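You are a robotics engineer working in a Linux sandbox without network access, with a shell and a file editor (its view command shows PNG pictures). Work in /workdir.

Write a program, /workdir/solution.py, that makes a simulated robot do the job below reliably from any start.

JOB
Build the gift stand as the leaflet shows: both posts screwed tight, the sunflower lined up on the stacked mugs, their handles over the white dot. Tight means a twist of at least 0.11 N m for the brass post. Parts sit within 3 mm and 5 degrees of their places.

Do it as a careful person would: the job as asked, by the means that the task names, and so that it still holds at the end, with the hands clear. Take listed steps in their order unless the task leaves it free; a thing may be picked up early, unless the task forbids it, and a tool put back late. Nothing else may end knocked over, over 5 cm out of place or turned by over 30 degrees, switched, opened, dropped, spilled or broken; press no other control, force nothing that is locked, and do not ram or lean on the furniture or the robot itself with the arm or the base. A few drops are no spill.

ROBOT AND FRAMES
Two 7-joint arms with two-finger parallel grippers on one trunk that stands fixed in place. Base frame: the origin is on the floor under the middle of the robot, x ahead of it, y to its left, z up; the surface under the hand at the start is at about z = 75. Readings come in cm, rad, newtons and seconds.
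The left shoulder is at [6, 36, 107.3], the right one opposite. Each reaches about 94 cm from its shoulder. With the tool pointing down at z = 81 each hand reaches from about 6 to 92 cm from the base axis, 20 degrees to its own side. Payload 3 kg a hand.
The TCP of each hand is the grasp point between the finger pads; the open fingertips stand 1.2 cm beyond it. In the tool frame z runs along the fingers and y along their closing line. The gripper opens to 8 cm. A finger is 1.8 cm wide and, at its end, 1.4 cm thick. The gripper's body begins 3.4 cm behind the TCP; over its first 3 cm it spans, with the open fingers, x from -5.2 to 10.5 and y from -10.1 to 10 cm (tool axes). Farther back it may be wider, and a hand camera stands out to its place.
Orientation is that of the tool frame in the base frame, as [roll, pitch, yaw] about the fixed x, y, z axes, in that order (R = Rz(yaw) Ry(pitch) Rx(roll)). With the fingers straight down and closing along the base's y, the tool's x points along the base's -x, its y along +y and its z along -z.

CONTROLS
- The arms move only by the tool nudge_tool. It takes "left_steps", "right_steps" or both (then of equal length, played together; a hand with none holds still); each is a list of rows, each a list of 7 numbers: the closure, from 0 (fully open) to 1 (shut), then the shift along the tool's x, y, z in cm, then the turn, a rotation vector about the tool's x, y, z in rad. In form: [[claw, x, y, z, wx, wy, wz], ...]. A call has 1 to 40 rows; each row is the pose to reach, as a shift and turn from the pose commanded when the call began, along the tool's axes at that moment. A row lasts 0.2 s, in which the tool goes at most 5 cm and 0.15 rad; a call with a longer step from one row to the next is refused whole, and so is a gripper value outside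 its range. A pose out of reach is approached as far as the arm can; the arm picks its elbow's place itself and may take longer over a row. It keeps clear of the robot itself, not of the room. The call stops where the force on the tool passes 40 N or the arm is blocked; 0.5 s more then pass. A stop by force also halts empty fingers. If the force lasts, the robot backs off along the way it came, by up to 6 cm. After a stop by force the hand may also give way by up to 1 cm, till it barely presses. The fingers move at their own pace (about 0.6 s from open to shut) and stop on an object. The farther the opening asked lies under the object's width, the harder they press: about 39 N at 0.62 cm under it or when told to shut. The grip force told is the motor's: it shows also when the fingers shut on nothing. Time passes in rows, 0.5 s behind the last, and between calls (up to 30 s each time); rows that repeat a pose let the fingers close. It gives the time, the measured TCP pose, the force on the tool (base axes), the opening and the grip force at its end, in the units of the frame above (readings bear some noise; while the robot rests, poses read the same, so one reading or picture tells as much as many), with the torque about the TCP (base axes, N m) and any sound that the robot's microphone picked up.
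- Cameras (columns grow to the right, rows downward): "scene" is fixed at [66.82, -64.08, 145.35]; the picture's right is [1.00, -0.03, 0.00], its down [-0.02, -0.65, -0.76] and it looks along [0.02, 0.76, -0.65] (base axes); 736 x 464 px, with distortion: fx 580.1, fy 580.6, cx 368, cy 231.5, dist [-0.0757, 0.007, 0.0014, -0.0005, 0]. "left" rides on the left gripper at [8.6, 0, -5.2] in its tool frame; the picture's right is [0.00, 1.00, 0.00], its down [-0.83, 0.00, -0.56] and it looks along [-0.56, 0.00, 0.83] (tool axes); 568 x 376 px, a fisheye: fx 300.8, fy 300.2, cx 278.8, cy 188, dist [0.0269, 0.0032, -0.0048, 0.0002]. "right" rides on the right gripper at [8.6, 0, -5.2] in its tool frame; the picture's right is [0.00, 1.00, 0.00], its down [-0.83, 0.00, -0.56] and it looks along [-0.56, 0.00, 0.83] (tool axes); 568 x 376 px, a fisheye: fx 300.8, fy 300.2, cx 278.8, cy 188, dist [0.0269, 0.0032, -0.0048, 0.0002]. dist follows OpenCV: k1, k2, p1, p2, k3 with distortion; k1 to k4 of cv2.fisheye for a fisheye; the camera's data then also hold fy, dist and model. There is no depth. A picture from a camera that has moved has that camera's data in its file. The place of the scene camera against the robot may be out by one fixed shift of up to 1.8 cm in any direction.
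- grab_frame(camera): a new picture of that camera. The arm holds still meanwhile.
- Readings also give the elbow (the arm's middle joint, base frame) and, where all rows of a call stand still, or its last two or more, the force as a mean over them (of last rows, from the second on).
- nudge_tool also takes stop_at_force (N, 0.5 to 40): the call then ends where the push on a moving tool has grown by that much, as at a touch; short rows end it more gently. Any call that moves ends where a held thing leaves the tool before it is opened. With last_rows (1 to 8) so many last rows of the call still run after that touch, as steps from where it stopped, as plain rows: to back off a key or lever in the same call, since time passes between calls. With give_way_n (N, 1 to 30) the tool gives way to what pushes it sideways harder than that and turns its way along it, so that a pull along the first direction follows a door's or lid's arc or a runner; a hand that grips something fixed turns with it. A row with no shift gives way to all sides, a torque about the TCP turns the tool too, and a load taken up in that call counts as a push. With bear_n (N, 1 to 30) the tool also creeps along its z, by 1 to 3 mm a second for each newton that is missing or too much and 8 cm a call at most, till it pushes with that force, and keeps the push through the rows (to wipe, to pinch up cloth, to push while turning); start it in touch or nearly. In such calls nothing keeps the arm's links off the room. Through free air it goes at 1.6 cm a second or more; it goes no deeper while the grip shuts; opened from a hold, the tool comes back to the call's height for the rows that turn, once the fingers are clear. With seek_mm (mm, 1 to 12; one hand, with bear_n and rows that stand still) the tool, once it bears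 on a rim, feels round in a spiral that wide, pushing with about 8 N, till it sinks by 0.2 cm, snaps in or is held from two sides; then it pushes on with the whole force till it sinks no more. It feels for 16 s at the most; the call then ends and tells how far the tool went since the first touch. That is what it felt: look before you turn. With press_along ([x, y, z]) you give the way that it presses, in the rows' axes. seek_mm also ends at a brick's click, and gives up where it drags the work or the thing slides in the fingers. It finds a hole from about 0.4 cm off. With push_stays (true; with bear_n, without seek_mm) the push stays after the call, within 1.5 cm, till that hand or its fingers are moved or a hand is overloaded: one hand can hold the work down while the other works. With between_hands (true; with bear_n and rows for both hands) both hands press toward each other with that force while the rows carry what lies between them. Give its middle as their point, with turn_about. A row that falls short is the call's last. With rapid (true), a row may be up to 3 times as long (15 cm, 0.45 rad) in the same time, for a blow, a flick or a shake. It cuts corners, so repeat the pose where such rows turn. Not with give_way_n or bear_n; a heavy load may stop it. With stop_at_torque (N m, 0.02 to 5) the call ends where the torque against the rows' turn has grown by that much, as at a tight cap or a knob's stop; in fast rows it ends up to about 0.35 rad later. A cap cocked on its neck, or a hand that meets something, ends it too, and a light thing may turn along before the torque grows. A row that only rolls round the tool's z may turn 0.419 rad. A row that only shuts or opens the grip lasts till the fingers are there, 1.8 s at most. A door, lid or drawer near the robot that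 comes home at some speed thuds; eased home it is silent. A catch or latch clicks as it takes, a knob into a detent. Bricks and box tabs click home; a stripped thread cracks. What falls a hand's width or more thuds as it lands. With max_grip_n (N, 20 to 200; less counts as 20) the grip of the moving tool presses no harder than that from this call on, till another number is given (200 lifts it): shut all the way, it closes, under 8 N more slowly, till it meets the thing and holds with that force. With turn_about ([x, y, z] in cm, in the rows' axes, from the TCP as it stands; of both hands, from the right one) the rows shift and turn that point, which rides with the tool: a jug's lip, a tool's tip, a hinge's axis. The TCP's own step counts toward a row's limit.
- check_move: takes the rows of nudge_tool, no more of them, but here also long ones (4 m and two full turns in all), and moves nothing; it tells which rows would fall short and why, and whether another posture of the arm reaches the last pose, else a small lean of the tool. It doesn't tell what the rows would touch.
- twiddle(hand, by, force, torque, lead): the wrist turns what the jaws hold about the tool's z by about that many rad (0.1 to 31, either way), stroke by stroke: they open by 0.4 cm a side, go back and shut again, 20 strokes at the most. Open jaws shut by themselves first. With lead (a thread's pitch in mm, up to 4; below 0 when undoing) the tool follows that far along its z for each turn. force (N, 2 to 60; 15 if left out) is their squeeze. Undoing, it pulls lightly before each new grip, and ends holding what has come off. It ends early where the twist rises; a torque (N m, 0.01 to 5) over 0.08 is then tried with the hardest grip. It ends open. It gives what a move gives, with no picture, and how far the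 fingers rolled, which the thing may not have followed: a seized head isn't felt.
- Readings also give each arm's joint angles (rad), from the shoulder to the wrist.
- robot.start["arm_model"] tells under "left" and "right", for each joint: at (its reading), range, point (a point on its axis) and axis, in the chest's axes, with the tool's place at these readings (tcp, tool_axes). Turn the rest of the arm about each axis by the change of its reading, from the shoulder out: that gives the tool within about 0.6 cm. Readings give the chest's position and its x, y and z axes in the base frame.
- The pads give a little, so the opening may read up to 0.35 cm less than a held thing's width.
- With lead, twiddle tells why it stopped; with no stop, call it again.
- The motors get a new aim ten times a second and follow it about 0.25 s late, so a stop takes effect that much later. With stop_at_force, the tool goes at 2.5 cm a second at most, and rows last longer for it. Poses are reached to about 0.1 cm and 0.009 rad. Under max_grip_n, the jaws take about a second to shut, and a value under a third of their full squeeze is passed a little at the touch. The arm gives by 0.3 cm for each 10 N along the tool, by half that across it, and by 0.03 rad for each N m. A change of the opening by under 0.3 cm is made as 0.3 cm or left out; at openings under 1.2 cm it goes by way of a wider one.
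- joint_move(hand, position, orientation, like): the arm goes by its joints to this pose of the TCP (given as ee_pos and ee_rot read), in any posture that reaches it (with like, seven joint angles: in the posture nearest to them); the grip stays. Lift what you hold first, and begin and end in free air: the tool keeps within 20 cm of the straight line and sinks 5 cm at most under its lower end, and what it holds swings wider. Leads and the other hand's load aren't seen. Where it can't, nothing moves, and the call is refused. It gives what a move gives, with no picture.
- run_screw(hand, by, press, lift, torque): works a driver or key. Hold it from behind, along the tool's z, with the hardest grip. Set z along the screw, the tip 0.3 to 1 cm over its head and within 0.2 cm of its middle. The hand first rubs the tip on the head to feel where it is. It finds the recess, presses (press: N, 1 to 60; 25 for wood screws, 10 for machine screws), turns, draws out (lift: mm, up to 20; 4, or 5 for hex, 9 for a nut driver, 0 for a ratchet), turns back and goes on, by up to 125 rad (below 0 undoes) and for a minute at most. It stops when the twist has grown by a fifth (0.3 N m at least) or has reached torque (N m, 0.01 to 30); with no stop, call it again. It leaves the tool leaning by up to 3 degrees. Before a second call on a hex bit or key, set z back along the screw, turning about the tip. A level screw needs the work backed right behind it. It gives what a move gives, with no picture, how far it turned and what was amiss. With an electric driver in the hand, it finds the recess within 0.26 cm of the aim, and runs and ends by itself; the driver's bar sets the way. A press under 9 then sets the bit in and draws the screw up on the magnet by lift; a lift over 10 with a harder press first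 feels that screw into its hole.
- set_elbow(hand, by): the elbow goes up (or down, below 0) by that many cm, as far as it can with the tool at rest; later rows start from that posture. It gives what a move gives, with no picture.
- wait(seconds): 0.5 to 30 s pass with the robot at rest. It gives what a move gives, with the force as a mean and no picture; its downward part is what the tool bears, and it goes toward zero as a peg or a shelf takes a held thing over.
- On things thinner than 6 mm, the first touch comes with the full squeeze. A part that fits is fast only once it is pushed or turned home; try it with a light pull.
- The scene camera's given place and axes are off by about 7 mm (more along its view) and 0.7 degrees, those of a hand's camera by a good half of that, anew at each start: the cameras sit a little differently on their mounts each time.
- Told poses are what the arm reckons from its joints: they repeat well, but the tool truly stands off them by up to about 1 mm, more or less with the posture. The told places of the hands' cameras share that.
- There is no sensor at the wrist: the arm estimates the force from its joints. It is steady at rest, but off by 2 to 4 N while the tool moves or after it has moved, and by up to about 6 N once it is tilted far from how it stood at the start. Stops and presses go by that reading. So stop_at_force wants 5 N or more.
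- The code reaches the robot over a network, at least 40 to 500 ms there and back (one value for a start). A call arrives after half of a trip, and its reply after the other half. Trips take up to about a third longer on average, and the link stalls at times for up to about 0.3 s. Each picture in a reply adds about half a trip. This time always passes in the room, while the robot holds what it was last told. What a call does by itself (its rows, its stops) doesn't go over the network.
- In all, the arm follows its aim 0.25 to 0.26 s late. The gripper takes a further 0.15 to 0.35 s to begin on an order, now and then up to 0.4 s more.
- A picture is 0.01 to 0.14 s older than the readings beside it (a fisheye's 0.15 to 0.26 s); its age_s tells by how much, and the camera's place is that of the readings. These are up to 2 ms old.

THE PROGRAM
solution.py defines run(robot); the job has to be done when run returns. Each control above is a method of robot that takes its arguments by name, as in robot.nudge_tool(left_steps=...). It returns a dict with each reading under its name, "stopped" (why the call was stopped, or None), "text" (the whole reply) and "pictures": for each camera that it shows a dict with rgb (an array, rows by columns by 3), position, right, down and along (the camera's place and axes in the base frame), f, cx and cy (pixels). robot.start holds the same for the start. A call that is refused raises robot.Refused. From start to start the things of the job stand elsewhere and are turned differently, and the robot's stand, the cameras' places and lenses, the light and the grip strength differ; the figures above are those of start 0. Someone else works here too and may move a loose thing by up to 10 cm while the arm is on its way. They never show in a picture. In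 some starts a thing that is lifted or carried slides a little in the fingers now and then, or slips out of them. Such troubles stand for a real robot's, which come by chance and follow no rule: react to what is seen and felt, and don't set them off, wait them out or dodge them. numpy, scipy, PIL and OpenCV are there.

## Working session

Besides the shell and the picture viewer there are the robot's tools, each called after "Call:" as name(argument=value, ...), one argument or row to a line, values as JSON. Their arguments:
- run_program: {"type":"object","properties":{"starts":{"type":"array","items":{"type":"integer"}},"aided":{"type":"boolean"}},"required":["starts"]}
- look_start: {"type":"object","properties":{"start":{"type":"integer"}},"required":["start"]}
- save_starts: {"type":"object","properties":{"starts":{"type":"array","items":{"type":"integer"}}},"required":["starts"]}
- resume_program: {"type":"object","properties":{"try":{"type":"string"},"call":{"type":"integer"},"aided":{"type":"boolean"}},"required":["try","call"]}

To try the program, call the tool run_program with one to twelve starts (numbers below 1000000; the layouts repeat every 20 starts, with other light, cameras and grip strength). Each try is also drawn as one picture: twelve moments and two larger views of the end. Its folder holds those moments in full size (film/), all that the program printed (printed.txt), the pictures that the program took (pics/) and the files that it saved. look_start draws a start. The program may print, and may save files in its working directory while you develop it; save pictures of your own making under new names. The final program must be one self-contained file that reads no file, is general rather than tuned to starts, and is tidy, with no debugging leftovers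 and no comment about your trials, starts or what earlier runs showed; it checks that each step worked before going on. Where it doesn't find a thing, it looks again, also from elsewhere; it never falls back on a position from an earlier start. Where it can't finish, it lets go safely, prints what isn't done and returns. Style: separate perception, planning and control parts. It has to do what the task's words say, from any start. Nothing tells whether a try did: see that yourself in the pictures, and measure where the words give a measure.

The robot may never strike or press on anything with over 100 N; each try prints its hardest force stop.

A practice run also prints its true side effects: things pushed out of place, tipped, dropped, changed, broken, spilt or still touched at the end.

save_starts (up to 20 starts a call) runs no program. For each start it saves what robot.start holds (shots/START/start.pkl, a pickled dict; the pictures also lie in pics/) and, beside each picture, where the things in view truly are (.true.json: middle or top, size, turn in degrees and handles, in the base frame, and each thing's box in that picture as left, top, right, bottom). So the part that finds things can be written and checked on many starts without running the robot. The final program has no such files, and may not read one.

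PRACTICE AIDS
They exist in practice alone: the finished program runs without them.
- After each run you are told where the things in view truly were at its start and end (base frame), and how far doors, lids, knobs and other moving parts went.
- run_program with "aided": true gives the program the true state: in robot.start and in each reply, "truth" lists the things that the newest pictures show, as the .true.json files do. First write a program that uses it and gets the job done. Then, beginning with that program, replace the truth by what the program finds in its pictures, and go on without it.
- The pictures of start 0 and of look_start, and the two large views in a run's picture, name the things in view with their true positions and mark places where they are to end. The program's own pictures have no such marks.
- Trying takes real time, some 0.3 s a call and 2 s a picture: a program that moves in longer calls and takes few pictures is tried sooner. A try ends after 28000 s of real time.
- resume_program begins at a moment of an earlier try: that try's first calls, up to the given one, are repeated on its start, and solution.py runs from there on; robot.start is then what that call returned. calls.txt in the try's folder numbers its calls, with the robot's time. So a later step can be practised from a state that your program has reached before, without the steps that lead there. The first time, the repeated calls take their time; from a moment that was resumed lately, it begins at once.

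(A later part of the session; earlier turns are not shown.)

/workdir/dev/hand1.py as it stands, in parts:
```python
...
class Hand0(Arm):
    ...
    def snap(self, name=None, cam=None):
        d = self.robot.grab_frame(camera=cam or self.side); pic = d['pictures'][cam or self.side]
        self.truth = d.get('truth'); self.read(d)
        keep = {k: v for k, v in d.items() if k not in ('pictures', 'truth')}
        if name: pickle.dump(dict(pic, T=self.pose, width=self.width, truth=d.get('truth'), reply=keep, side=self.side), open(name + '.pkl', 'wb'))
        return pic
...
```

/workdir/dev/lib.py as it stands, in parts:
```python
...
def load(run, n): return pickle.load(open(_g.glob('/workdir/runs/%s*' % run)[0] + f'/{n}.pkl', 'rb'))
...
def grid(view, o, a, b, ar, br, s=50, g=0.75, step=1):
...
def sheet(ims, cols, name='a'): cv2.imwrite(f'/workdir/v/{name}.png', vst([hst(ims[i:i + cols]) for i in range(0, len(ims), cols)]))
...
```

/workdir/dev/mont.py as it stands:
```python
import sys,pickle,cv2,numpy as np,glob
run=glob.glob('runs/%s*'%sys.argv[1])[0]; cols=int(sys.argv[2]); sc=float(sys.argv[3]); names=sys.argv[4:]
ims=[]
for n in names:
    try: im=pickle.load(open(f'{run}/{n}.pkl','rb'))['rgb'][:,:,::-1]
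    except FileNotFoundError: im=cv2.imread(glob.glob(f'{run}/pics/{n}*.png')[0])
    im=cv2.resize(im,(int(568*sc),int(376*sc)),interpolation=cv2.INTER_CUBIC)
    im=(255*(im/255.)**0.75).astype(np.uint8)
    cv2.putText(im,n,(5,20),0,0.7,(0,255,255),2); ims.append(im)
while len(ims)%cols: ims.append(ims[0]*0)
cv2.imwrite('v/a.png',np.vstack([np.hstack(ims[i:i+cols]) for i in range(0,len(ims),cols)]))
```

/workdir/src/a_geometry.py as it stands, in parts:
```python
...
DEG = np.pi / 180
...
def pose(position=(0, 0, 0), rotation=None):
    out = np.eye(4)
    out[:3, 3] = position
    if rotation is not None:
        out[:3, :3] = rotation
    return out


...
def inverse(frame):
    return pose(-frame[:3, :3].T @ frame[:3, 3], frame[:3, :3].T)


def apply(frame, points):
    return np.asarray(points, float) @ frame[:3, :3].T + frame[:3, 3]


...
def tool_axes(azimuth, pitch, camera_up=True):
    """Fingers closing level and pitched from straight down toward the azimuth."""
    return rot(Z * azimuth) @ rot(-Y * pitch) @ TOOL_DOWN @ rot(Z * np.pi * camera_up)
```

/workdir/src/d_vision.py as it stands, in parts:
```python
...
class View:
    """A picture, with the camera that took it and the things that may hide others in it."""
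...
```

Call:
run_program(
  starts=[0,1,3,7,8,10,15,16],
  aided=true,
)

```text
start 0: the program crashed; ended at 0 s after 1 calls; force stops 0; side effects: none; picture: runs/012_start0/film.png
truly, at the start (base frame, cm): green stacking mug middle [78.1, 27.3, 77.5], turned 169.0 degrees; teal stacking mug middle [65.2, 9.7, 77.5], turned -80.0 degrees; blue stacking mug middle [89.7, 26.5, 77.5], turned 25.0 degrees; orange stacking mug middle [67.3, 23.1, 77.5], turned -113.0 degrees; bamboo bar middle [71.5, 3.5, 76.8], turned -90.0 degrees; sunflower coaster middle [63.2, 0.9, 78.9], turned 90.0 degrees; mocha spoon middle [64.9, -17.0, 80.6], turned -90.0 degrees; sunflower coaster middle [63.2, -2.4, 78.9], turned 90.0 degrees; mocha spoon middle [68.2, -17.0, 80.6], turned -90.0 degrees; sunflower coaster middle [63.2, -5.7, 78.9], turned 90.0 degrees; mocha spoon middle [71.5, -17.0, 80.6], turned -90.0 degrees; sunflower coaster middle [63.2, -8.9, 78.9], turned -90.0 degrees; mocha spoon middle [74.8, -17.0, 80.6], turned -90.0 degrees; brass post middle [81.8, -17.0, 85.7], turned -90.0 degrees; brass post middle [88.6, -17.0, 85.7], turned -90.0 degrees; cream tape roll middle [64.2, -30.7, 75.9], turned -90.0 degrees
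truly, at the end (base frame, cm): green stacking mug middle [78.1, 27.3, 77.5], turned 169.0 degrees; teal stacking mug middle [65.2, 9.7, 77.5], turned -80.0 degrees; blue stacking mug middle [89.7, 26.5, 77.5], turned 25.0 degrees; orange stacking mug middle [67.3, 23.1, 77.5], turned -113.0 degrees; bamboo bar middle [71.5, 3.5, 76.8], turned -90.0 degrees; sunflower coaster middle [63.2, 0.9, 78.9], turned 90.0 degrees; mocha spoon middle [64.9, -17.0, 80.6], turned -90.0 degrees; sunflower coaster middle [63.2, -2.4, 78.9], turned 90.0 degrees; mocha spoon middle [68.2, -17.0, 80.6], turned -90.0 degrees; sunflower coaster middle [63.2, -5.7, 78.9], turned 90.0 degrees; mocha spoon middle [71.5, -17.0, 80.6], turned -90.0 degrees; sunflower coaster middle [63.2, -8.9, 78.9], turned -90.0 degrees; mocha spoon middle [74.8, -17.0, 80.6], turned -90.0 degrees; brass post middle [81.8, -17.0, 85.7], turned -90.0 degrees; brass post middle [88.6, -17.0, 85.7], turned -90.0 degrees; cream tape roll middle [64.2, -30.7, 75.9], turned -90.0 degrees
Traceback (most recent call last):
  File "solution.py", line 225, in run
    L.snap('l0'); R.snap('r0')
    ~~~~~~^^^^^^
  File "solution.py", line 209, in snap
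    self.truth = d.get('truth'); self.read(d)
                                 ~~~~~~~~~^^^
  File "solution.py", line 184, in read
    self.pose = pose(d[s + '_ee_pos'], Rotation.from_euler('xyz', d[s + '_ee_rot']).as_matrix())
                     ~^^^^^^^^^^^^^^^
KeyError: 'left_ee_pos'

start 1: the program crashed; ended at 0 s after 1 calls; force stops 0; side effects: none; picture: runs/012_start1/film.png
truly, at the start (base frame, cm): green stacking mug middle [78.0, 28.1, 77.5], turned -113.0 degrees; teal stacking mug middle [61.9, 15.1, 77.5], turned 140.0 degrees; blue stacking mug middle [89.4, 30.3, 77.5], turned 110.0 degrees; orange stacking mug middle [67.1, 27.1, 77.5], turned 91.0 degrees; bamboo bar middle [75.2, -7.4, 75.6], turned 179.0 degrees; sunflower coaster middle [63.2, 5.9, 78.9], turned 90.0 degrees; mocha spoon middle [64.9, -12.0, 80.6], turned -90.0 degrees; sunflower coaster middle [63.2, 2.6, 78.9], turned 90.0 degrees; mocha spoon middle [68.2, -12.0, 80.6], turned -90.0 degrees; sunflower coaster middle [63.2, -0.7, 78.9], turned 90.0 degrees; mocha spoon middle [71.5, -12.0, 80.6], turned -90.0 degrees; sunflower coaster middle [63.2, -4.0, 78.9], turned 90.0 degrees; mocha spoon middle [74.8, -12.0, 80.6], turned -90.0 degrees; brass post middle [81.8, -12.0, 85.7], turned -90.0 degrees; brass post middle [88.6, -12.0, 85.7], turned -90.0 degrees; cream tape roll middle [64.2, -25.7, 75.9], turned -90.0 degrees
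truly, at the end (base frame, cm): green stacking mug middle [78.0, 28.1, 77.5], turned -113.0 degrees; teal stacking mug middle [61.9, 15.1, 77.5], turned 140.0 degrees; blue stacking mug middle [89.4, 30.3, 77.5], turned 110.0 degrees; orange stacking mug middle [67.1, 27.1, 77.5], turned 91.0 degrees; bamboo bar middle [75.2, -7.4, 75.6], turned 179.0 degrees; sunflower coaster middle [63.2, 5.9, 78.9], turned 90.0 degrees; mocha spoon middle [64.9, -12.0, 80.6], turned -90.0 degrees; sunflower coaster middle [63.2, 2.6, 78.9], turned 90.0 degrees; mocha spoon middle [68.2, -12.0, 80.6], turned -90.0 degrees; sunflower coaster middle [63.2, -0.7, 78.9], turned 90.0 degrees; mocha spoon middle [71.5, -12.0, 80.6], turned -90.0 degrees; sunflower coaster middle [63.2, -4.0, 78.9], turned 90.0 degrees; mocha spoon middle [74.8, -12.0, 80.6], turned -90.0 degrees; brass post middle [81.8, -12.0, 85.7], turned -90.0 degrees; brass post middle [88.6, -12.0, 85.7], turned -90.0 degrees; cream tape roll middle [64.2, -25.7, 75.9], turned -90.0 degrees
Traceback (most recent call last):
  File "solution.py", line 225, in run
    L.snap('l0'); R.snap('r0')
    ~~~~~~^^^^^^
  File "solution.py", line 209, in snap
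    self.truth = d.get('truth'); self.read(d)
                                 ~~~~~~~~~^^^
  File "solution.py", line 184, in read
    self.pose = pose(d[s + '_ee_pos'], Rotation.from_euler('xyz', d[s + '_ee_rot']).as_matrix())
                     ~^^^^^^^^^^^^^^^
KeyError: 'left_ee_pos'

start 3: the program crashed; ended at 0 s after 1 calls; force stops 0; side effects: none; picture: runs/012_start3/film.png
truly, at the start (base frame, cm): green stacking mug middle [75.9, 22.4, 77.5], turned 163.0 degrees; teal stacking mug middle [61.6, 16.0, 77.5], turned -158.0 degrees; blue stacking mug middle [94.0, 27.4, 77.5], turned -17.0 degrees; orange stacking mug middle [63.9, 24.9, 77.5], turned 178.0 degrees; bamboo bar middle [71.5, 3.5, 76.8], turned -90.0 degrees; sunflower coaster middle [63.2, 0.9, 78.9], turned 90.0 degrees; mocha spoon middle [64.9, -17.0, 80.6], turned -90.0 degrees; sunflower coaster middle [63.2, -2.4, 78.9], turned 90.0 degrees; mocha spoon middle [68.2, -17.0, 80.6], turned -90.0 degrees; sunflower coaster middle [63.2, -5.6, 78.9], turned -90.0 degrees; mocha spoon middle [71.5, -17.0, 80.6], turned -90.0 degrees; sunflower coaster middle [63.2, -8.9, 78.9], turned -90.0 degrees; mocha spoon middle [74.8, -17.0, 80.6], turned -90.0 degrees; brass post middle [81.8, -17.0, 85.7], turned -90.0 degrees; brass post middle [88.6, -17.0, 85.7], turned -90.0 degrees; cream tape roll middle [64.2, -30.7, 75.9], turned -90.0 degrees
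truly, at the end (base frame, cm): green stacking mug middle [75.9, 22.4, 77.5], turned 163.0 degrees; teal stacking mug middle [61.6, 16.0, 77.5], turned -158.0 degrees; blue stacking mug middle [94.0, 27.4, 77.5], turned -17.0 degrees; orange stacking mug middle [63.9, 24.9, 77.5], turned 178.0 degrees; bamboo bar middle [71.5, 3.5, 76.8], turned -90.0 degrees; sunflower coaster middle [63.2, 0.9, 78.9], turned 90.0 degrees; mocha spoon middle [64.9, -17.0, 80.6], turned -90.0 degrees; sunflower coaster middle [63.2, -2.4, 78.9], turned 90.0 degrees; mocha spoon middle [68.2, -17.0, 80.6], turned -90.0 degrees; sunflower coaster middle [63.2, -5.6, 78.9], turned -90.0 degrees; mocha spoon middle [71.5, -17.0, 80.6], turned -90.0 degrees; sunflower coaster middle [63.2, -8.9, 78.9], turned -90.0 degrees; mocha spoon middle [74.8, -17.0, 80.6], turned -90.0 degrees; brass post middle [81.8, -17.0, 85.7], turned -90.0 degrees; brass post middle [88.6, -17.0, 85.7], turned -90.0 degrees; cream tape roll middle [64.2, -30.7, 75.9], turned -90.0 degrees
Traceback (most recent call last):
  File "solution.py", line 225, in run
    L.snap('l0'); R.snap('r0')
    ~~~~~~^^^^^^
  File "solution.py", line 209, in snap
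    self.truth = d.get('truth'); self.read(d)
                                 ~~~~~~~~~^^^
  File "solution.py", line 184, in read
    self.pose = pose(d[s + '_ee_pos'], Rotation.from_euler('xyz', d[s + '_ee_rot']).as_matrix())
                     ~^^^^^^^^^^^^^^^
KeyError: 'left_ee_pos'

start 7: the program crashed; ended at 0 s after 1 calls; force stops 0; side effects: none; picture: runs/012_start7/film.png
truly, at the start (base frame, cm): green stacking mug middle [82.2, 33.3, 77.5], turned 89.0 degrees; teal stacking mug middle [62.9, 22.2, 77.5], turned -122.0 degrees; blue stacking mug middle [91.7, 33.7, 77.5], turned 157.0 degrees; orange stacking mug middle [67.2, 33.5, 77.5], turned -161.0 degrees; bamboo bar middle [71.5, 15.5, 76.8], turned -91.0 degrees; sunflower coaster middle [63.2, 10.9, 78.9], turned 90.0 degrees; mocha spoon middle [64.9, -7.0, 80.6], turned -90.0 degrees; sunflower coaster middle [63.2, 7.6, 78.9], turned 90.0 degrees; mocha spoon middle [68.2, -7.0, 80.6], turned -90.0 degrees; sunflower coaster middle [63.2, 4.3, 78.9], turned 90.0 degrees; mocha spoon middle [71.5, -7.0, 80.6], turned -90.0 degrees; sunflower coaster middle [63.2, 1.0, 78.9], turned 90.0 degrees; mocha spoon middle [74.8, -7.0, 80.6], turned -90.0 degrees; brass post middle [81.8, -7.0, 85.7], turned -90.0 degrees; brass post middle [88.6, -7.0, 85.7], turned -90.0 degrees; cream tape roll middle [64.2, -20.7, 75.9], turned -90.0 degrees
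truly, at the end (base frame, cm): green stacking mug middle [82.2, 33.3, 77.5], turned 89.0 degrees; teal stacking mug middle [62.9, 22.2, 77.5], turned -122.0 degrees; blue stacking mug middle [91.7, 33.7, 77.5], turned 157.0 degrees; orange stacking mug middle [67.2, 33.5, 77.5], turned -161.0 degrees; bamboo bar middle [71.5, 15.5, 76.8], turned -91.0 degrees; sunflower coaster middle [63.2, 10.9, 78.9], turned 90.0 degrees; mocha spoon middle [64.9, -7.0, 80.6], turned -90.0 degrees; sunflower coaster middle [63.2, 7.6, 78.9], turned 90.0 degrees; mocha spoon middle [68.2, -7.0, 80.6], turned -90.0 degrees; sunflower coaster middle [63.2, 4.3, 78.9], turned 90.0 degrees; mocha spoon middle [71.5, -7.0, 80.6], turned -90.0 degrees; sunflower coaster middle [63.2, 1.0, 78.9], turned 90.0 degrees; mocha spoon middle [74.8, -7.0, 80.6], turned -90.0 degrees; brass post middle [81.8, -7.0, 85.7], turned -90.0 degrees; brass post middle [88.6, -7.0, 85.7], turned -90.0 degrees; cream tape roll middle [64.2, -20.7, 75.9], turned -90.0 degrees
Traceback (most recent call last):
  File "solution.py", line 225, in run
    L.snap('l0'); R.snap('r0')
    ~~~~~~^^^^^^
  File "solution.py", line 209, in snap
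    self.truth = d.get('truth'); self.read(d)
                                 ~~~~~~~~~^^^
  File "solution.py", line 184, in read
    self.pose = pose(d[s + '_ee_pos'], Rotation.from_euler('xyz', d[s + '_ee_rot']).as_matrix())
                     ~^^^^^^^^^^^^^^^
KeyError: 'left_ee_pos'

start 8: the program crashed; ended at 0 s after 1 calls; force stops 0; side effects: none; picture: runs/012_start8/film.png
truly, at the start (base frame, cm): green stacking mug middle [77.3, 30.6, 77.5], turned -71.0 degrees; teal stacking mug middle [61.4, 15.7, 77.5], turned -121.0 degrees; blue stacking mug middle [93.6, 24.5, 77.5], turned -96.0 degrees; orange stacking mug middle [63.2, 27.1, 77.5], turned -152.0 degrees; bamboo bar middle [71.1, 8.3, 76.8], turned -86.0 degrees; sunflower coaster middle [63.2, 5.9, 78.9], turned 90.0 degrees; mocha spoon middle [64.9, -12.0, 80.6], turned -90.0 degrees; sunflower coaster middle [63.2, 2.6, 78.9], turned 90.0 degrees; mocha spoon middle [68.2, -12.0, 80.6], turned -90.0 degrees; sunflower coaster middle [63.2, -0.7, 78.9], turned 90.0 degrees; mocha spoon middle [71.5, -12.0, 80.6], turned -90.0 degrees; sunflower coaster middle [63.2, -4.0, 78.9], turned 90.0 degrees; mocha spoon middle [74.8, -12.0, 80.6], turned -90.0 degrees; brass post middle [81.8, -12.0, 85.7], turned -90.0 degrees; brass post middle [88.6, -12.0, 85.7], turned -90.0 degrees; cream tape roll middle [64.2, -25.7, 75.9], turned -90.0 degrees
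truly, at the end (base frame, cm): green stacking mug middle [77.3, 30.6, 77.5], turned -71.0 degrees; teal stacking mug middle [61.4, 15.7, 77.5], turned -121.0 degrees; blue stacking mug middle [93.6, 24.5, 77.5], turned -96.0 degrees; orange stacking mug middle [63.2, 27.1, 77.5], turned -152.0 degrees; bamboo bar middle [71.1, 8.3, 76.8], turned -86.0 degrees; sunflower coaster middle [63.2, 5.9, 78.9], turned 90.0 degrees; mocha spoon middle [64.9, -12.0, 80.6], turned -90.0 degrees; sunflower coaster middle [63.2, 2.6, 78.9], turned 90.0 degrees; mocha spoon middle [68.2, -12.0, 80.6], turned -90.0 degrees; sunflower coaster middle [63.2, -0.7, 78.9], turned 90.0 degrees; mocha spoon middle [71.5, -12.0, 80.6], turned -90.0 degrees; sunflower coaster middle [63.2, -4.0, 78.9], turned 90.0 degrees; mocha spoon middle [74.8, -12.0, 80.6], turned -90.0 degrees; brass post middle [81.8, -12.0, 85.7], turned -90.0 degrees; brass post middle [88.6, -12.0, 85.7], turned -90.0 degrees; cream tape roll middle [64.2, -25.7, 75.9], turned -90.0 degrees
Traceback (most recent call last):
  File "solution.py", line 225, in run
    L.snap('l0'); R.snap('r0')
    ~~~~~~^^^^^^
  File "solution.py", line 209, in snap
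    self.truth = d.get('truth'); self.read(d)
                                 ~~~~~~~~~^^^
  File "solution.py", line 184, in read
    self.pose = pose(d[s + '_ee_pos'], Rotation.from_euler('xyz', d[s + '_ee_rot']).as_matrix())
                     ~^^^^^^^^^^^^^^^
KeyError: 'left_ee_pos'

start 10: the program crashed; ended at 0 s after 1 calls; force stops 0; side effects: none; picture: runs/012_start10/film.png
truly, at the start (base frame, cm): green stacking mug middle [75.9, 23.9, 77.5], turned -55.0 degrees; teal stacking mug middle [61.5, 6.6, 77.5], turned 164.0 degrees; blue stacking mug middle [90.2, 22.3, 77.5], turned -108.0 degrees; orange stacking mug middle [65.7, 17.0, 77.5], turned -9.0 degrees; bamboo bar middle [77.5, -22.8, 75.6], turned -171.0 degrees; sunflower coaster middle [63.2, 0.9, 78.9], turned 90.0 degrees; mocha spoon middle [64.9, -17.0, 80.6], turned -90.0 degrees; sunflower coaster middle [63.2, -2.4, 78.9], turned 90.0 degrees; mocha spoon middle [68.2, -17.0, 80.6], turned -90.0 degrees; sunflower coaster middle [63.2, -5.7, 78.9], turned 90.0 degrees; mocha spoon middle [71.5, -17.0, 80.6], turned -90.0 degrees; sunflower coaster middle [63.2, -9.0, 78.9], turned 90.0 degrees; mocha spoon middle [74.8, -17.0, 80.6], turned -90.0 degrees; brass post middle [81.8, -17.0, 85.7], turned -90.0 degrees; brass post middle [88.6, -17.0, 85.7], turned -90.0 degrees; tape spool middle [61.7, -55.0, 77.1], turned -90.0 degrees
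truly, at the end (base frame, cm): green stacking mug middle [75.9, 23.9, 77.5], turned -55.0 degrees; teal stacking mug middle [61.5, 6.6, 77.5], turned 164.0 degrees; blue stacking mug middle [90.2, 22.3, 77.5], turned -108.0 degrees; orange stacking mug middle [65.7, 17.0, 77.5], turned -9.0 degrees; bamboo bar middle [77.5, -22.8, 75.6], turned -171.0 degrees; sunflower coaster middle [63.2, 0.9, 78.9], turned 90.0 degrees; mocha spoon middle [64.9, -17.0, 80.6], turned -90.0 degrees; sunflower coaster middle [63.2, -2.4, 78.9], turned 90.0 degrees; mocha spoon middle [68.2, -17.0, 80.6], turned -90.0 degrees; sunflower coaster middle [63.2, -5.7, 78.9], turned 90.0 degrees; mocha spoon middle [71.5, -17.0, 80.6], turned -90.0 degrees; sunflower coaster middle [63.2, -9.0, 78.9], turned 90.0 degrees; mocha spoon middle [74.8, -17.0, 80.6], turned -90.0 degrees; brass post middle [81.8, -17.0, 85.7], turned -90.0 degrees; brass post middle [88.6, -17.0, 85.7], turned -90.0 degrees; tape spool middle [61.7, -55.0, 77.1], turned -90.0 degrees
Traceback (most recent call last):
  File "solution.py", line 225, in run
    L.snap('l0'); R.snap('r0')
    ~~~~~~^^^^^^
  File "solution.py", line 209, in snap
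    self.truth = d.get('truth'); self.read(d)
                                 ~~~~~~~~~^^^
  File "solution.py", line 184, in read
    self.pose = pose(d[s + '_ee_pos'], Rotation.from_euler('xyz', d[s + '_ee_rot']).as_matrix())
                     ~^^^^^^^^^^^^^^^
KeyError: 'left_ee_pos'

start 15: the program crashed; ended at 0 s after 1 calls; force stops 0; side effects: none; picture: runs/012_start15/film.png
truly, at the start (base frame, cm): green stacking mug middle [77.7, 23.4, 77.5], turned -47.0 degrees; teal stacking mug middle [65.0, 13.2, 77.5], turned -41.0 degrees; blue stacking mug middle [92.2, 23.7, 77.5], turned 157.0 degrees; orange stacking mug middle [60.5, 27.8, 77.5], turned 60.0 degrees; bamboo bar middle [70.1, -12.1, 75.6], turned 1.0 degrees; sunflower coaster middle [63.2, 0.9, 78.9], turned 90.0 degrees; mocha spoon middle [64.9, -17.0, 80.6], turned -90.0 degrees; sunflower coaster middle [63.2, -2.4, 78.9], turned 90.0 degrees; mocha spoon middle [68.2, -17.0, 80.6], turned -90.0 degrees; sunflower coaster middle [63.2, -5.7, 78.9], turned 90.0 degrees; mocha spoon middle [71.5, -17.0, 80.6], turned -90.0 degrees; sunflower coaster middle [63.2, -9.0, 78.9], turned 90.0 degrees; mocha spoon middle [74.8, -17.0, 80.6], turned -90.0 degrees; brass post middle [81.8, -17.0, 85.7], turned -90.0 degrees; brass post middle [88.6, -17.0, 85.7], turned -90.0 degrees; cream tape roll middle [64.2, -30.7, 75.9], turned -90.0 degrees
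truly, at the end (base frame, cm): green stacking mug middle [77.7, 23.4, 77.5], turned -47.0 degrees; teal stacking mug middle [65.0, 13.2, 77.5], turned -41.0 degrees; blue stacking mug middle [92.2, 23.7, 77.5], turned 157.0 degrees; orange stacking mug middle [60.5, 27.8, 77.5], turned 60.0 degrees; bamboo bar middle [70.1, -12.1, 75.6], turned 1.0 degrees; sunflower coaster middle [63.2, 0.9, 78.9], turned 90.0 degrees; mocha spoon middle [64.9, -17.0, 80.6], turned -90.0 degrees; sunflower coaster middle [63.2, -2.4, 78.9], turned 90.0 degrees; mocha spoon middle [68.2, -17.0, 80.6], turned -90.0 degrees; sunflower coaster middle [63.2, -5.7, 78.9], turned 90.0 degrees; mocha spoon middle [71.5, -17.0, 80.6], turned -90.0 degrees; sunflower coaster middle [63.2, -9.0, 78.9], turned 90.0 degrees; mocha spoon middle [74.8, -17.0, 80.6], turned -90.0 degrees; brass post middle [81.8, -17.0, 85.7], turned -90.0 degrees; brass post middle [88.6, -17.0, 85.7], turned -90.0 degrees; cream tape roll middle [64.2, -30.7, 75.9], turned -90.0 degrees
Traceback (most recent call last):
  File "solution.py", line 225, in run
    L.snap('l0'); R.snap('r0')
    ~~~~~~^^^^^^
  File "solution.py", line 209, in snap
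    self.truth = d.get('truth'); self.read(d)
                                 ~~~~~~~~~^^^
  File "solution.py", line 184, in read
    self.pose = pose(d[s + '_ee_pos'], Rotation.from_euler('xyz', d[s + '_ee_rot']).as_matrix())
                     ~^^^^^^^^^^^^^^^
KeyError: 'left_ee_pos'

start 16: the program crashed; ended at 0 s after 1 calls; force stops 0; side effects: none; picture: runs/012_start16/film.png
truly, at the start (base frame, cm): green stacking mug middle [75.0, 23.3, 77.5], turned -52.0 degrees; teal stacking mug middle [60.8, 11.0, 77.5], turned 28.0 degrees; blue stacking mug middle [94.5, 20.3, 77.5], turned 88.0 degrees; orange stacking mug middle [70.9, 13.6, 77.5], turned -9.0 degrees; bamboo bar middle [77.9, -22.6, 75.6], turned 172.0 degrees; sunflower coaster middle [63.2, 0.9, 78.9], turned 90.0 degrees; mocha spoon middle [64.9, -17.0, 80.6], turned -90.0 degrees; sunflower coaster middle [63.2, -2.4, 78.9], turned 90.0 degrees; mocha spoon middle [68.2, -17.0, 80.6], turned -90.0 degrees; sunflower coaster middle [63.2, -5.7, 78.9], turned 90.0 degrees; mocha spoon middle [71.5, -17.0, 80.6], turned -90.0 degrees; sunflower coaster middle [63.2, -9.0, 78.9], turned 90.0 degrees; mocha spoon middle [74.8, -17.0, 80.6], turned -90.0 degrees; brass post middle [81.8, -17.0, 85.7], turned -90.0 degrees; brass post middle [88.6, -17.0, 85.7], turned -90.0 degrees; cream tape roll middle [64.2, -30.7, 75.9], turned -90.0 degrees
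truly, at the end (base frame, cm): green stacking mug middle [75.0, 23.3, 77.5], turned -52.0 degrees; teal stacking mug middle [60.8, 11.0, 77.5], turned 28.0 degrees; blue stacking mug middle [94.5, 20.3, 77.5], turned 88.0 degrees; orange stacking mug middle [70.9, 13.6, 77.5], turned -9.0 degrees; bamboo bar middle [77.9, -22.6, 75.6], turned 172.0 degrees; sunflower coaster middle [63.2, 0.9, 78.9], turned 90.0 degrees; mocha spoon middle [64.9, -17.0, 80.6], turned -90.0 degrees; sunflower coaster middle [63.2, -2.4, 78.9], turned 90.0 degrees; mocha spoon middle [68.2, -17.0, 80.6], turned -90.0 degrees; sunflower coaster middle [63.2, -5.7, 78.9], turned 90.0 degrees; mocha spoon middle [71.5, -17.0, 80.6], turned -90.0 degrees; sunflower coaster middle [63.2, -9.0, 78.9], turned 90.0 degrees; mocha spoon middle [74.8, -17.0, 80.6], turned -90.0 degrees; brass post middle [81.8, -17.0, 85.7], turned -90.0 degrees; brass post middle [88.6, -17.0, 85.7], turned -90.0 degrees; cream tape roll middle [64.2, -30.7, 75.9], turned -90.0 degrees
Traceback (most recent call last):
  File "solution.py", line 225, in run
    L.snap('l0'); R.snap('r0')
    ~~~~~~^^^^^^
  File "solution.py", line 209, in snap
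    self.truth = d.get('truth'); self.read(d)
                                 ~~~~~~~~~^^^
  File "solution.py", line 184, in read
    self.pose = pose(d[s + '_ee_pos'], Rotation.from_euler('xyz', d[s + '_ee_rot']).as_matrix())
                     ~^^^^^^^^^^^^^^^
KeyError: 'left_ee_pos'
```

```bash
cd /workdir && sed -i "s/self.truth = d.get('truth'); self.read(d)/self.truth = d.get('truth')/; s/keep = {k: v for k, v in d.items()/keep = {k: v for k, v in self.d.items()/" dev/hand1.py && cat src/a_geometry.py src/f_arm.py dev/hand1.py dev/e2.py > solution.py
```

```text
(no output)
```

Call:
run_program(
  starts=[0],
  aided=true,
)

```text
start 0: the program ran to its end; ended at 67 s after 54 calls; force stops 0; side effects: none; picture: runs/013_start0/film.png
truly, at the start (base frame, cm): green stacking mug middle [78.1, 27.3, 77.5], turned 169.0 degrees; teal stacking mug middle [65.2, 9.7, 77.5], turned -80.0 degrees; blue stacking mug middle [89.7, 26.5, 77.5], turned 25.0 degrees; orange stacking mug middle [67.3, 23.1, 77.5], turned -113.0 degrees; bamboo bar middle [71.5, 3.5, 76.8], turned -90.0 degrees; sunflower coaster middle [63.2, 0.9, 78.9], turned 90.0 degrees; mocha spoon middle [64.9, -17.0, 80.6], turned -90.0 degrees; sunflower coaster middle [63.2, -2.4, 78.9], turned 90.0 degrees; mocha spoon middle [68.2, -17.0, 80.6], turned -90.0 degrees; sunflower coaster middle [63.2, -5.7, 78.9], turned 90.0 degrees; mocha spoon middle [71.5, -17.0, 80.6], turned -90.0 degrees; sunflower coaster middle [63.2, -8.9, 78.9], turned -90.0 degrees; mocha spoon middle [74.8, -17.0, 80.6], turned -90.0 degrees; brass post middle [81.8, -17.0, 85.7], turned -90.0 degrees; brass post middle [88.6, -17.0, 85.7], turned -90.0 degrees; cream tape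 roll middle [64.2, -30.7, 75.9], turned -90.0 degrees
truly, at the end (base frame, cm): green stacking mug middle [78.1, 27.3, 77.5], turned 169.0 degrees; teal stacking mug middle [65.2, 9.7, 77.5], turned -80.0 degrees; blue stacking mug middle [89.7, 26.5, 77.5], turned 25.0 degrees; orange stacking mug middle [67.3, 23.1, 77.5], turned -113.0 degrees; bamboo bar middle [71.5, 3.5, 76.8], turned -90.0 degrees; sunflower coaster middle [63.2, 0.9, 78.9], turned 90.0 degrees; mocha spoon middle [64.9, -17.0, 80.6], turned -90.0 degrees; sunflower coaster middle [63.2, -2.4, 78.9], turned 90.0 degrees; mocha spoon middle [68.2, -17.0, 80.6], turned -90.0 degrees; sunflower coaster middle [63.2, -5.7, 78.9], turned 90.0 degrees; mocha spoon middle [71.5, -17.0, 80.6], turned -90.0 degrees; sunflower coaster middle [63.2, -8.9, 78.9], turned -90.0 degrees; mocha spoon middle [74.8, -17.0, 80.6], turned -90.0 degrees; brass post middle [81.8, -17.0, 85.7], turned -90.0 degrees; brass post middle [88.6, -17.0, 85.7], turned -90.0 degrees; cream tape roll middle [64.2, -30.7, 75.9], turned -90.0 degrees
```

```bash
cd /workdir && ./py dev/mont.py 013 4 0.8 l1 l2 l3 l4 r1 r2 r3 r4 g0 g1 g2 g5
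```

```text
(no output)
```

View /workdir/v/a.png

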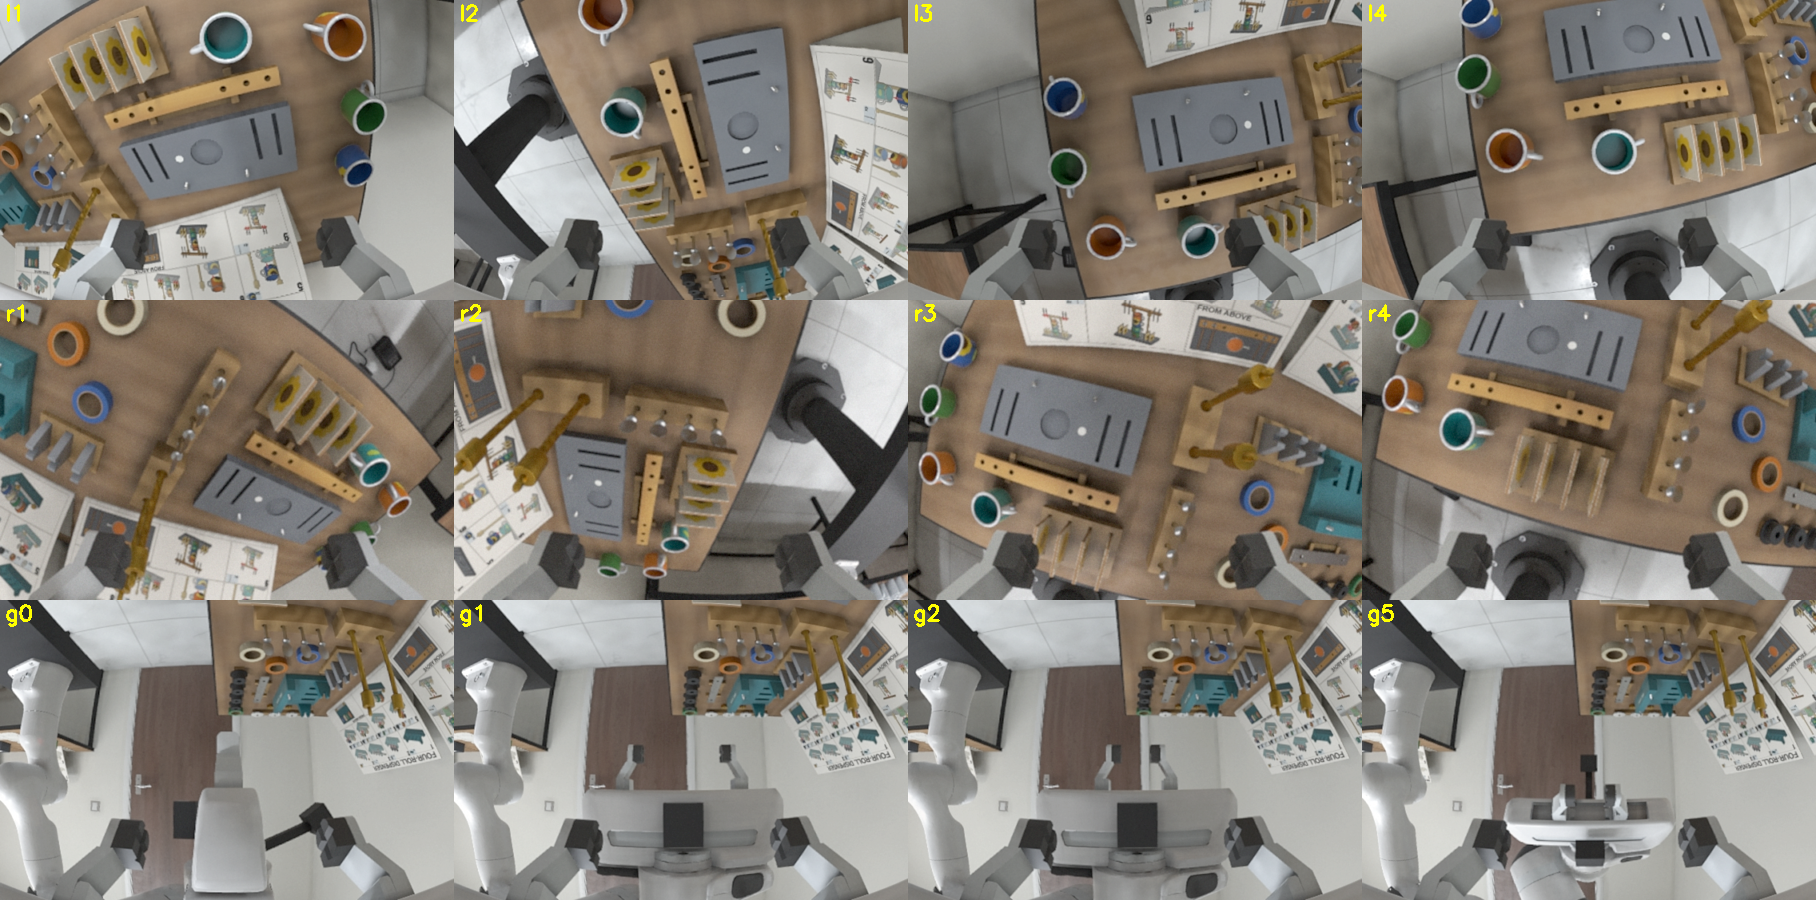

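Call:
run_program(
  starts=[1,7,10,15,16,19],
  aided=true,
)

```text
start 1: the program ran to its end; ended at 34 s after 28 calls; force stops 0; side effects: none; picture: runs/014_start1/film.png
truly, at the start (base frame, cm): green stacking mug middle [78.0, 28.1, 77.5], turned -113.0 degrees; teal stacking mug middle [61.9, 15.1, 77.5], turned 140.0 degrees; blue stacking mug middle [89.4, 30.3, 77.5], turned 110.0 degrees; orange stacking mug middle [67.1, 27.1, 77.5], turned 91.0 degrees; bamboo bar middle [75.2, -7.4, 75.6], turned 179.0 degrees; sunflower coaster middle [63.2, 5.9, 78.9], turned 90.0 degrees; mocha spoon middle [64.9, -12.0, 80.6], turned -90.0 degrees; sunflower coaster middle [63.2, 2.6, 78.9], turned 90.0 degrees; mocha spoon middle [68.2, -12.0, 80.6], turned -90.0 degrees; sunflower coaster middle [63.2, -0.7, 78.9], turned 90.0 degrees; mocha spoon middle [71.5, -12.0, 80.6], turned -90.0 degrees; sunflower coaster middle [63.2, -4.0, 78.9], turned 90.0 degrees; mocha spoon middle [74.8, -12.0, 80.6], turned -90.0 degrees; brass post middle [81.8, -12.0, 85.7], turned -90.0 degrees; brass post middle [88.6, -12.0, 85.7], turned -90.0 degrees; cream tape roll middle [64.2, -25.7, 75.9], turned -90.0 degrees
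truly, at the end (base frame, cm): green stacking mug middle [78.0, 28.1, 77.5], turned -113.0 degrees; teal stacking mug middle [61.9, 15.1, 77.5], turned 140.0 degrees; blue stacking mug middle [89.4, 30.3, 77.5], turned 110.0 degrees; orange stacking mug middle [67.1, 27.1, 77.5], turned 91.0 degrees; bamboo bar middle [75.2, -7.4, 75.6], turned 179.0 degrees; sunflower coaster middle [63.2, 5.9, 78.9], turned 90.0 degrees; mocha spoon middle [64.9, -12.0, 80.6], turned -90.0 degrees; sunflower coaster middle [63.2, 2.6, 78.9], turned 90.0 degrees; mocha spoon middle [68.2, -12.0, 80.6], turned -90.0 degrees; sunflower coaster middle [63.2, -0.7, 78.9], turned 90.0 degrees; mocha spoon middle [71.5, -12.0, 80.6], turned -90.0 degrees; sunflower coaster middle [63.2, -4.0, 78.9], turned 90.0 degrees; mocha spoon middle [74.8, -12.0, 80.6], turned -90.0 degrees; brass post middle [81.8, -12.0, 85.7], turned -90.0 degrees; brass post middle [88.6, -12.0, 85.7], turned -90.0 degrees; slate stand base middle [81.9, 8.5, 76.6], turned -90.0 degrees

start 7: the program ran to its end; ended at 42 s after 28 calls; force stops 0; side effects: none; picture: runs/014_start7/film.png
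truly, at the start (base frame, cm): green stacking mug middle [82.2, 33.3, 77.5], turned 89.0 degrees; teal stacking mug middle [62.9, 22.2, 77.5], turned -122.0 degrees; blue stacking mug middle [91.7, 33.7, 77.5], turned 157.0 degrees; orange stacking mug middle [67.2, 33.5, 77.5], turned -161.0 degrees; bamboo bar middle [71.5, 15.5, 76.8], turned -91.0 degrees; sunflower coaster middle [63.2, 10.9, 78.9], turned 90.0 degrees; mocha spoon middle [64.9, -7.0, 80.6], turned -90.0 degrees; sunflower coaster middle [63.2, 7.6, 78.9], turned 90.0 degrees; mocha spoon middle [68.2, -7.0, 80.6], turned -90.0 degrees; sunflower coaster middle [63.2, 4.3, 78.9], turned 90.0 degrees; mocha spoon middle [71.5, -7.0, 80.6], turned -90.0 degrees; sunflower coaster middle [63.2, 1.0, 78.9], turned 90.0 degrees; mocha spoon middle [74.8, -7.0, 80.6], turned -90.0 degrees; brass post middle [81.8, -7.0, 85.7], turned -90.0 degrees; brass post middle [88.6, -7.0, 85.7], turned -90.0 degrees; cream tape roll middle [64.2, -20.7, 75.9], turned -90.0 degrees
truly, at the end (base frame, cm): green stacking mug middle [82.2, 33.3, 77.5], turned 89.0 degrees; teal stacking mug middle [62.9, 22.2, 77.5], turned -122.0 degrees; blue stacking mug middle [91.7, 33.7, 77.5], turned 157.0 degrees; orange stacking mug middle [67.2, 33.5, 77.5], turned -161.0 degrees; bamboo bar middle [71.5, 15.5, 76.8], turned -91.0 degrees; sunflower coaster middle [63.2, 10.9, 78.9], turned 90.0 degrees; mocha spoon middle [64.9, -7.0, 80.6], turned -90.0 degrees; sunflower coaster middle [63.2, 7.6, 78.9], turned 90.0 degrees; mocha spoon middle [68.2, -7.0, 80.6], turned -90.0 degrees; sunflower coaster middle [63.2, 4.3, 78.9], turned 90.0 degrees; mocha spoon middle [71.5, -7.0, 80.6], turned -90.0 degrees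; sunflower coaster middle [63.2, 1.0, 78.9], turned 90.0 degrees; mocha spoon middle [74.8, -7.0, 80.6], turned -90.0 degrees; brass post middle [81.8, -7.0, 85.7], turned -90.0 degrees; brass post middle [88.6, -7.0, 85.7], turned -90.0 degrees; slate stand base middle [81.9, 13.5, 76.6], turned -90.0 degrees

start 10: the program ran to its end; ended at 42 s after 28 calls; force stops 0; side effects: none; picture: runs/014_start10/film.png
truly, at the start (base frame, cm): green stacking mug middle [75.9, 23.9, 77.5], turned -55.0 degrees; teal stacking mug middle [61.5, 6.6, 77.5], turned 164.0 degrees; blue stacking mug middle [90.2, 22.3, 77.5], turned -108.0 degrees; orange stacking mug middle [65.7, 17.0, 77.5], turned -9.0 degrees; bamboo bar middle [77.5, -22.8, 75.6], turned -171.0 degrees; sunflower coaster middle [63.2, 0.9, 78.9], turned 90.0 degrees; mocha spoon middle [64.9, -17.0, 80.6], turned -90.0 degrees; sunflower coaster middle [63.2, -2.4, 78.9], turned 90.0 degrees; mocha spoon middle [68.2, -17.0, 80.6], turned -90.0 degrees; sunflower coaster middle [63.2, -5.7, 78.9], turned 90.0 degrees; mocha spoon middle [71.5, -17.0, 80.6], turned -90.0 degrees; sunflower coaster middle [63.2, -9.0, 78.9], turned 90.0 degrees; mocha spoon middle [74.8, -17.0, 80.6], turned -90.0 degrees; brass post middle [81.8, -17.0, 85.7], turned -90.0 degrees; brass post middle [88.6, -17.0, 85.7], turned -90.0 degrees; tape spool middle [61.7, -55.0, 77.1], turned -90.0 degrees
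truly, at the end (base frame, cm): green stacking mug middle [75.9, 23.9, 77.5], turned -55.0 degrees; teal stacking mug middle [61.5, 6.6, 77.5], turned 164.0 degrees; blue stacking mug middle [90.2, 22.3, 77.5], turned -108.0 degrees; orange stacking mug middle [65.7, 17.0, 77.5], turned -9.0 degrees; bamboo bar middle [77.5, -22.8, 75.6], turned -171.0 degrees; sunflower coaster middle [63.2, 0.9, 78.9], turned 90.0 degrees; mocha spoon middle [64.9, -17.0, 80.6], turned -90.0 degrees; sunflower coaster middle [63.2, -2.4, 78.9], turned 90.0 degrees; mocha spoon middle [68.2, -17.0, 80.6], turned -90.0 degrees; sunflower coaster middle [63.2, -5.7, 78.9], turned 90.0 degrees; mocha spoon middle [71.5, -17.0, 80.6], turned -90.0 degrees; sunflower coaster middle [63.2, -9.0, 78.9], turned 90.0 degrees; mocha spoon middle [74.8, -17.0, 80.6], turned -90.0 degrees; brass post middle [81.8, -17.0, 85.7], turned -90.0 degrees; brass post middle [88.6, -17.0, 85.7], turned -90.0 degrees; slate stand base middle [81.9, 3.5, 76.6], turned -90.0 degrees

start 15: the program ran to its end; ended at 34 s after 28 calls; force stops 0; side effects: none; picture: runs/014_start15/film.png
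truly, at the start (base frame, cm): green stacking mug middle [77.7, 23.4, 77.5], turned -47.0 degrees; teal stacking mug middle [65.0, 13.2, 77.5], turned -41.0 degrees; blue stacking mug middle [92.2, 23.7, 77.5], turned 157.0 degrees; orange stacking mug middle [60.5, 27.8, 77.5], turned 60.0 degrees; bamboo bar middle [70.1, -12.1, 75.6], turned 1.0 degrees; sunflower coaster middle [63.2, 0.9, 78.9], turned 90.0 degrees; mocha spoon middle [64.9, -17.0, 80.6], turned -90.0 degrees; sunflower coaster middle [63.2, -2.4, 78.9], turned 90.0 degrees; mocha spoon middle [68.2, -17.0, 80.6], turned -90.0 degrees; sunflower coaster middle [63.2, -5.7, 78.9], turned 90.0 degrees; mocha spoon middle [71.5, -17.0, 80.6], turned -90.0 degrees; sunflower coaster middle [63.2, -9.0, 78.9], turned 90.0 degrees; mocha spoon middle [74.8, -17.0, 80.6], turned -90.0 degrees; brass post middle [81.8, -17.0, 85.7], turned -90.0 degrees; brass post middle [88.6, -17.0, 85.7], turned -90.0 degrees; cream tape roll middle [64.2, -30.7, 75.9], turned -90.0 degrees
truly, at the end (base frame, cm): green stacking mug middle [77.7, 23.4, 77.5], turned -47.0 degrees; teal stacking mug middle [65.0, 13.2, 77.5], turned -41.0 degrees; blue stacking mug middle [92.2, 23.7, 77.5], turned 157.0 degrees; orange stacking mug middle [60.5, 27.8, 77.5], turned 60.0 degrees; bamboo bar middle [70.1, -12.1, 75.6], turned 1.0 degrees; sunflower coaster middle [63.2, 0.9, 78.9], turned 90.0 degrees; mocha spoon middle [64.9, -17.0, 80.6], turned -90.0 degrees; sunflower coaster middle [63.2, -2.4, 78.9], turned 90.0 degrees; mocha spoon middle [68.2, -17.0, 80.6], turned -90.0 degrees; sunflower coaster middle [63.2, -5.7, 78.9], turned 90.0 degrees; mocha spoon middle [71.5, -17.0, 80.6], turned -90.0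 degrees; sunflower coaster middle [63.2, -9.0, 78.9], turned 90.0 degrees; mocha spoon middle [74.8, -17.0, 80.6], turned -90.0 degrees; brass post middle [81.8, -17.0, 85.7], turned -90.0 degrees; brass post middle [88.6, -17.0, 85.7], turned -90.0 degrees; slate stand base middle [81.9, 3.5, 76.6], turned -90.0 degrees

start 16: the program ran to its end; ended at 37 s after 28 calls; force stops 0; side effects: none; picture: runs/014_start16/film.png
truly, at the start (base frame, cm): green stacking mug middle [75.0, 23.3, 77.5], turned -52.0 degrees; teal stacking mug middle [60.8, 11.0, 77.5], turned 28.0 degrees; blue stacking mug middle [94.5, 20.3, 77.5], turned 88.0 degrees; orange stacking mug middle [70.9, 13.6, 77.5], turned -9.0 degrees; bamboo bar middle [77.9, -22.6, 75.6], turned 172.0 degrees; sunflower coaster middle [63.2, 0.9, 78.9], turned 90.0 degrees; mocha spoon middle [64.9, -17.0, 80.6], turned -90.0 degrees; sunflower coaster middle [63.2, -2.4, 78.9], turned 90.0 degrees; mocha spoon middle [68.2, -17.0, 80.6], turned -90.0 degrees; sunflower coaster middle [63.2, -5.7, 78.9], turned 90.0 degrees; mocha spoon middle [71.5, -17.0, 80.6], turned -90.0 degrees; sunflower coaster middle [63.2, -9.0, 78.9], turned 90.0 degrees; mocha spoon middle [74.8, -17.0, 80.6], turned -90.0 degrees; brass post middle [81.8, -17.0, 85.7], turned -90.0 degrees; brass post middle [88.6, -17.0, 85.7], turned -90.0 degrees; cream tape roll middle [64.2, -30.7, 75.9], turned -90.0 degrees
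truly, at the end (base frame, cm): green stacking mug middle [75.0, 23.3, 77.5], turned -52.0 degrees; teal stacking mug middle [60.8, 11.0, 77.5], turned 28.0 degrees; blue stacking mug middle [94.5, 20.3, 77.5], turned 88.0 degrees; orange stacking mug middle [70.9, 13.6, 77.5], turned -9.0 degrees; bamboo bar middle [77.9, -22.6, 75.6], turned 172.0 degrees; sunflower coaster middle [63.2, 0.9, 78.9], turned 90.0 degrees; mocha spoon middle [64.9, -17.0, 80.6], turned -90.0 degrees; sunflower coaster middle [63.2, -2.4, 78.9], turned 90.0 degrees; mocha spoon middle [68.2, -17.0, 80.6], turned -90.0 degrees; sunflower coaster middle [63.2, -5.7, 78.9], turned 90.0 degrees; mocha spoon middle [71.5, -17.0, 80.6], turned -90.0 degrees; sunflower coaster middle [63.2, -9.0, 78.9], turned 90.0 degrees; mocha spoon middle [74.8, -17.0, 80.6], turned -90.0 degrees; brass post middle [81.8, -17.0, 85.7], turned -90.0 degrees; brass post middle [88.6, -17.0, 85.7], turned -90.0 degrees; slate stand base middle [81.9, 3.5, 76.6], turned -90.0 degrees

start 19: the program ran to its end; ended at 35 s after 28 calls; force stops 0; side effects: none; picture: runs/014_start19/film.png
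truly, at the start (base frame, cm): green stacking mug middle [71.3, 22.6, 77.5], turned -27.0 degrees; teal stacking mug middle [61.2, 9.9, 77.5], turned 54.0 degrees; blue stacking mug middle [94.4, 17.5, 77.5], turned -17.0 degrees; orange stacking mug middle [59.6, 22.0, 77.5], turned 147.0 degrees; bamboo bar middle [71.0, 1.6, 76.8], turned -83.0 degrees; sunflower coaster middle [63.2, 0.9, 78.9], turned 90.0 degrees; mocha spoon middle [64.9, -17.0, 80.6], turned -90.0 degrees; sunflower coaster middle [63.2, -2.4, 78.9], turned 90.0 degrees; mocha spoon middle [68.2, -17.0, 80.6], turned -90.0 degrees; sunflower coaster middle [63.2, -5.7, 78.9], turned 90.0 degrees; mocha spoon middle [71.5, -17.0, 80.6], turned -90.0 degrees; sunflower coaster middle [63.2, -9.0, 78.9], turned 90.0 degrees; mocha spoon middle [74.8, -17.0, 80.6], turned -90.0 degrees; brass post middle [81.8, -17.0, 85.7], turned -90.0 degrees; brass post middle [88.6, -17.0, 85.7], turned -90.0 degrees; cream tape roll middle [64.2, -30.7, 75.9], turned -90.0 degrees
truly, at the end (base frame, cm): green stacking mug middle [71.3, 22.6, 77.5], turned -27.0 degrees; teal stacking mug middle [61.2, 9.9, 77.5], turned 54.0 degrees; blue stacking mug middle [94.4, 17.5, 77.5], turned -17.0 degrees; orange stacking mug middle [59.6, 22.0, 77.5], turned 147.0 degrees; bamboo bar middle [71.0, 1.6, 76.8], turned -83.0 degrees; sunflower coaster middle [63.2, 0.9, 78.9], turned 90.0 degrees; mocha spoon middle [64.9, -17.0, 80.6], turned -90.0 degrees; sunflower coaster middle [63.2, -2.4, 78.9], turned 90.0 degrees; mocha spoon middle [68.2, -17.0, 80.6], turned -90.0 degrees; sunflower coaster middle [63.2, -5.7, 78.9], turned 90.0 degrees; mocha spoon middle [71.5, -17.0, 80.6], turned -90.0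 degrees; sunflower coaster middle [63.2, -9.0, 78.9], turned 90.0 degrees; mocha spoon middle [74.8, -17.0, 80.6], turned -90.0 degrees; brass post middle [81.8, -17.0, 85.7], turned -90.0 degrees; brass post middle [88.6, -17.0, 85.7], turned -90.0 degrees; slate stand base middle [81.9, 3.5, 76.6], turned -90.0 degrees
```

```bash
cd /workdir && cat > /tmp/t.py <<'EOF'
from lib import *
M,_,_=pickle.load(open('/tmp/cal006.pkl','rb'))
ims=[]
for n,(a,b) in (('g0',(0,2)),('g2',(1,2)),('g5',(1,0))):
    d=load('013',n); v=View(d,M['l']); r=d['reply']
    # right hand pose
    T={'g0':pose([58,-8,104],tool_axes(0,0,True)),'g2':pose([58,-8,104],tool_axes(-90*DEG,0,True)),'g5':pose([58,-8,108],tool_axes(90*DEG,60*DEG,False))}[n]
    print(n,r['right_ee_pos'],r['right_grip_width'],apply(inverse(T),v.eye))
    if n=='g0': ims.append(grid(v,T[:3,3],T[:3,0],-T[:3,2],(-7,13),(-2,12),36))
    if n=='g2': ims.append(grid(v,T[:3,3]-0.9*T[:3,0],T[:3,1],-T[:3,2],(-11,11),(-2,12),36))
    if n=='g5': ims.append(grid(v,T[:3,3]-4*T[:3,2],T[:3,1],T[:3,0],(-11,11),(-6,12),30))
d=load('013','g3'); v=View(d,M['l']);T=pose([58,-8,104],tool_axes(-90*DEG,0,True)); ims.append(grid(v,T[:3,3]-0.9*T[:3,0],T[:3,1],-T[:3,2],(-5,5),(-2,5),70))
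sheet(ims,2)
EOF
./py /tmp/t.py
```

```text
g0 [57.99, -7.95, 104.08] 8.0 [ -0.4  -24.26  -4.07]
g2 [57.99, -7.95, 104.08] 8.0 [-24.27   0.4   -4.07]
g5 [57.99, -7.95, 104.08] 8.0 [-12.19   0.38  21.  ]
```

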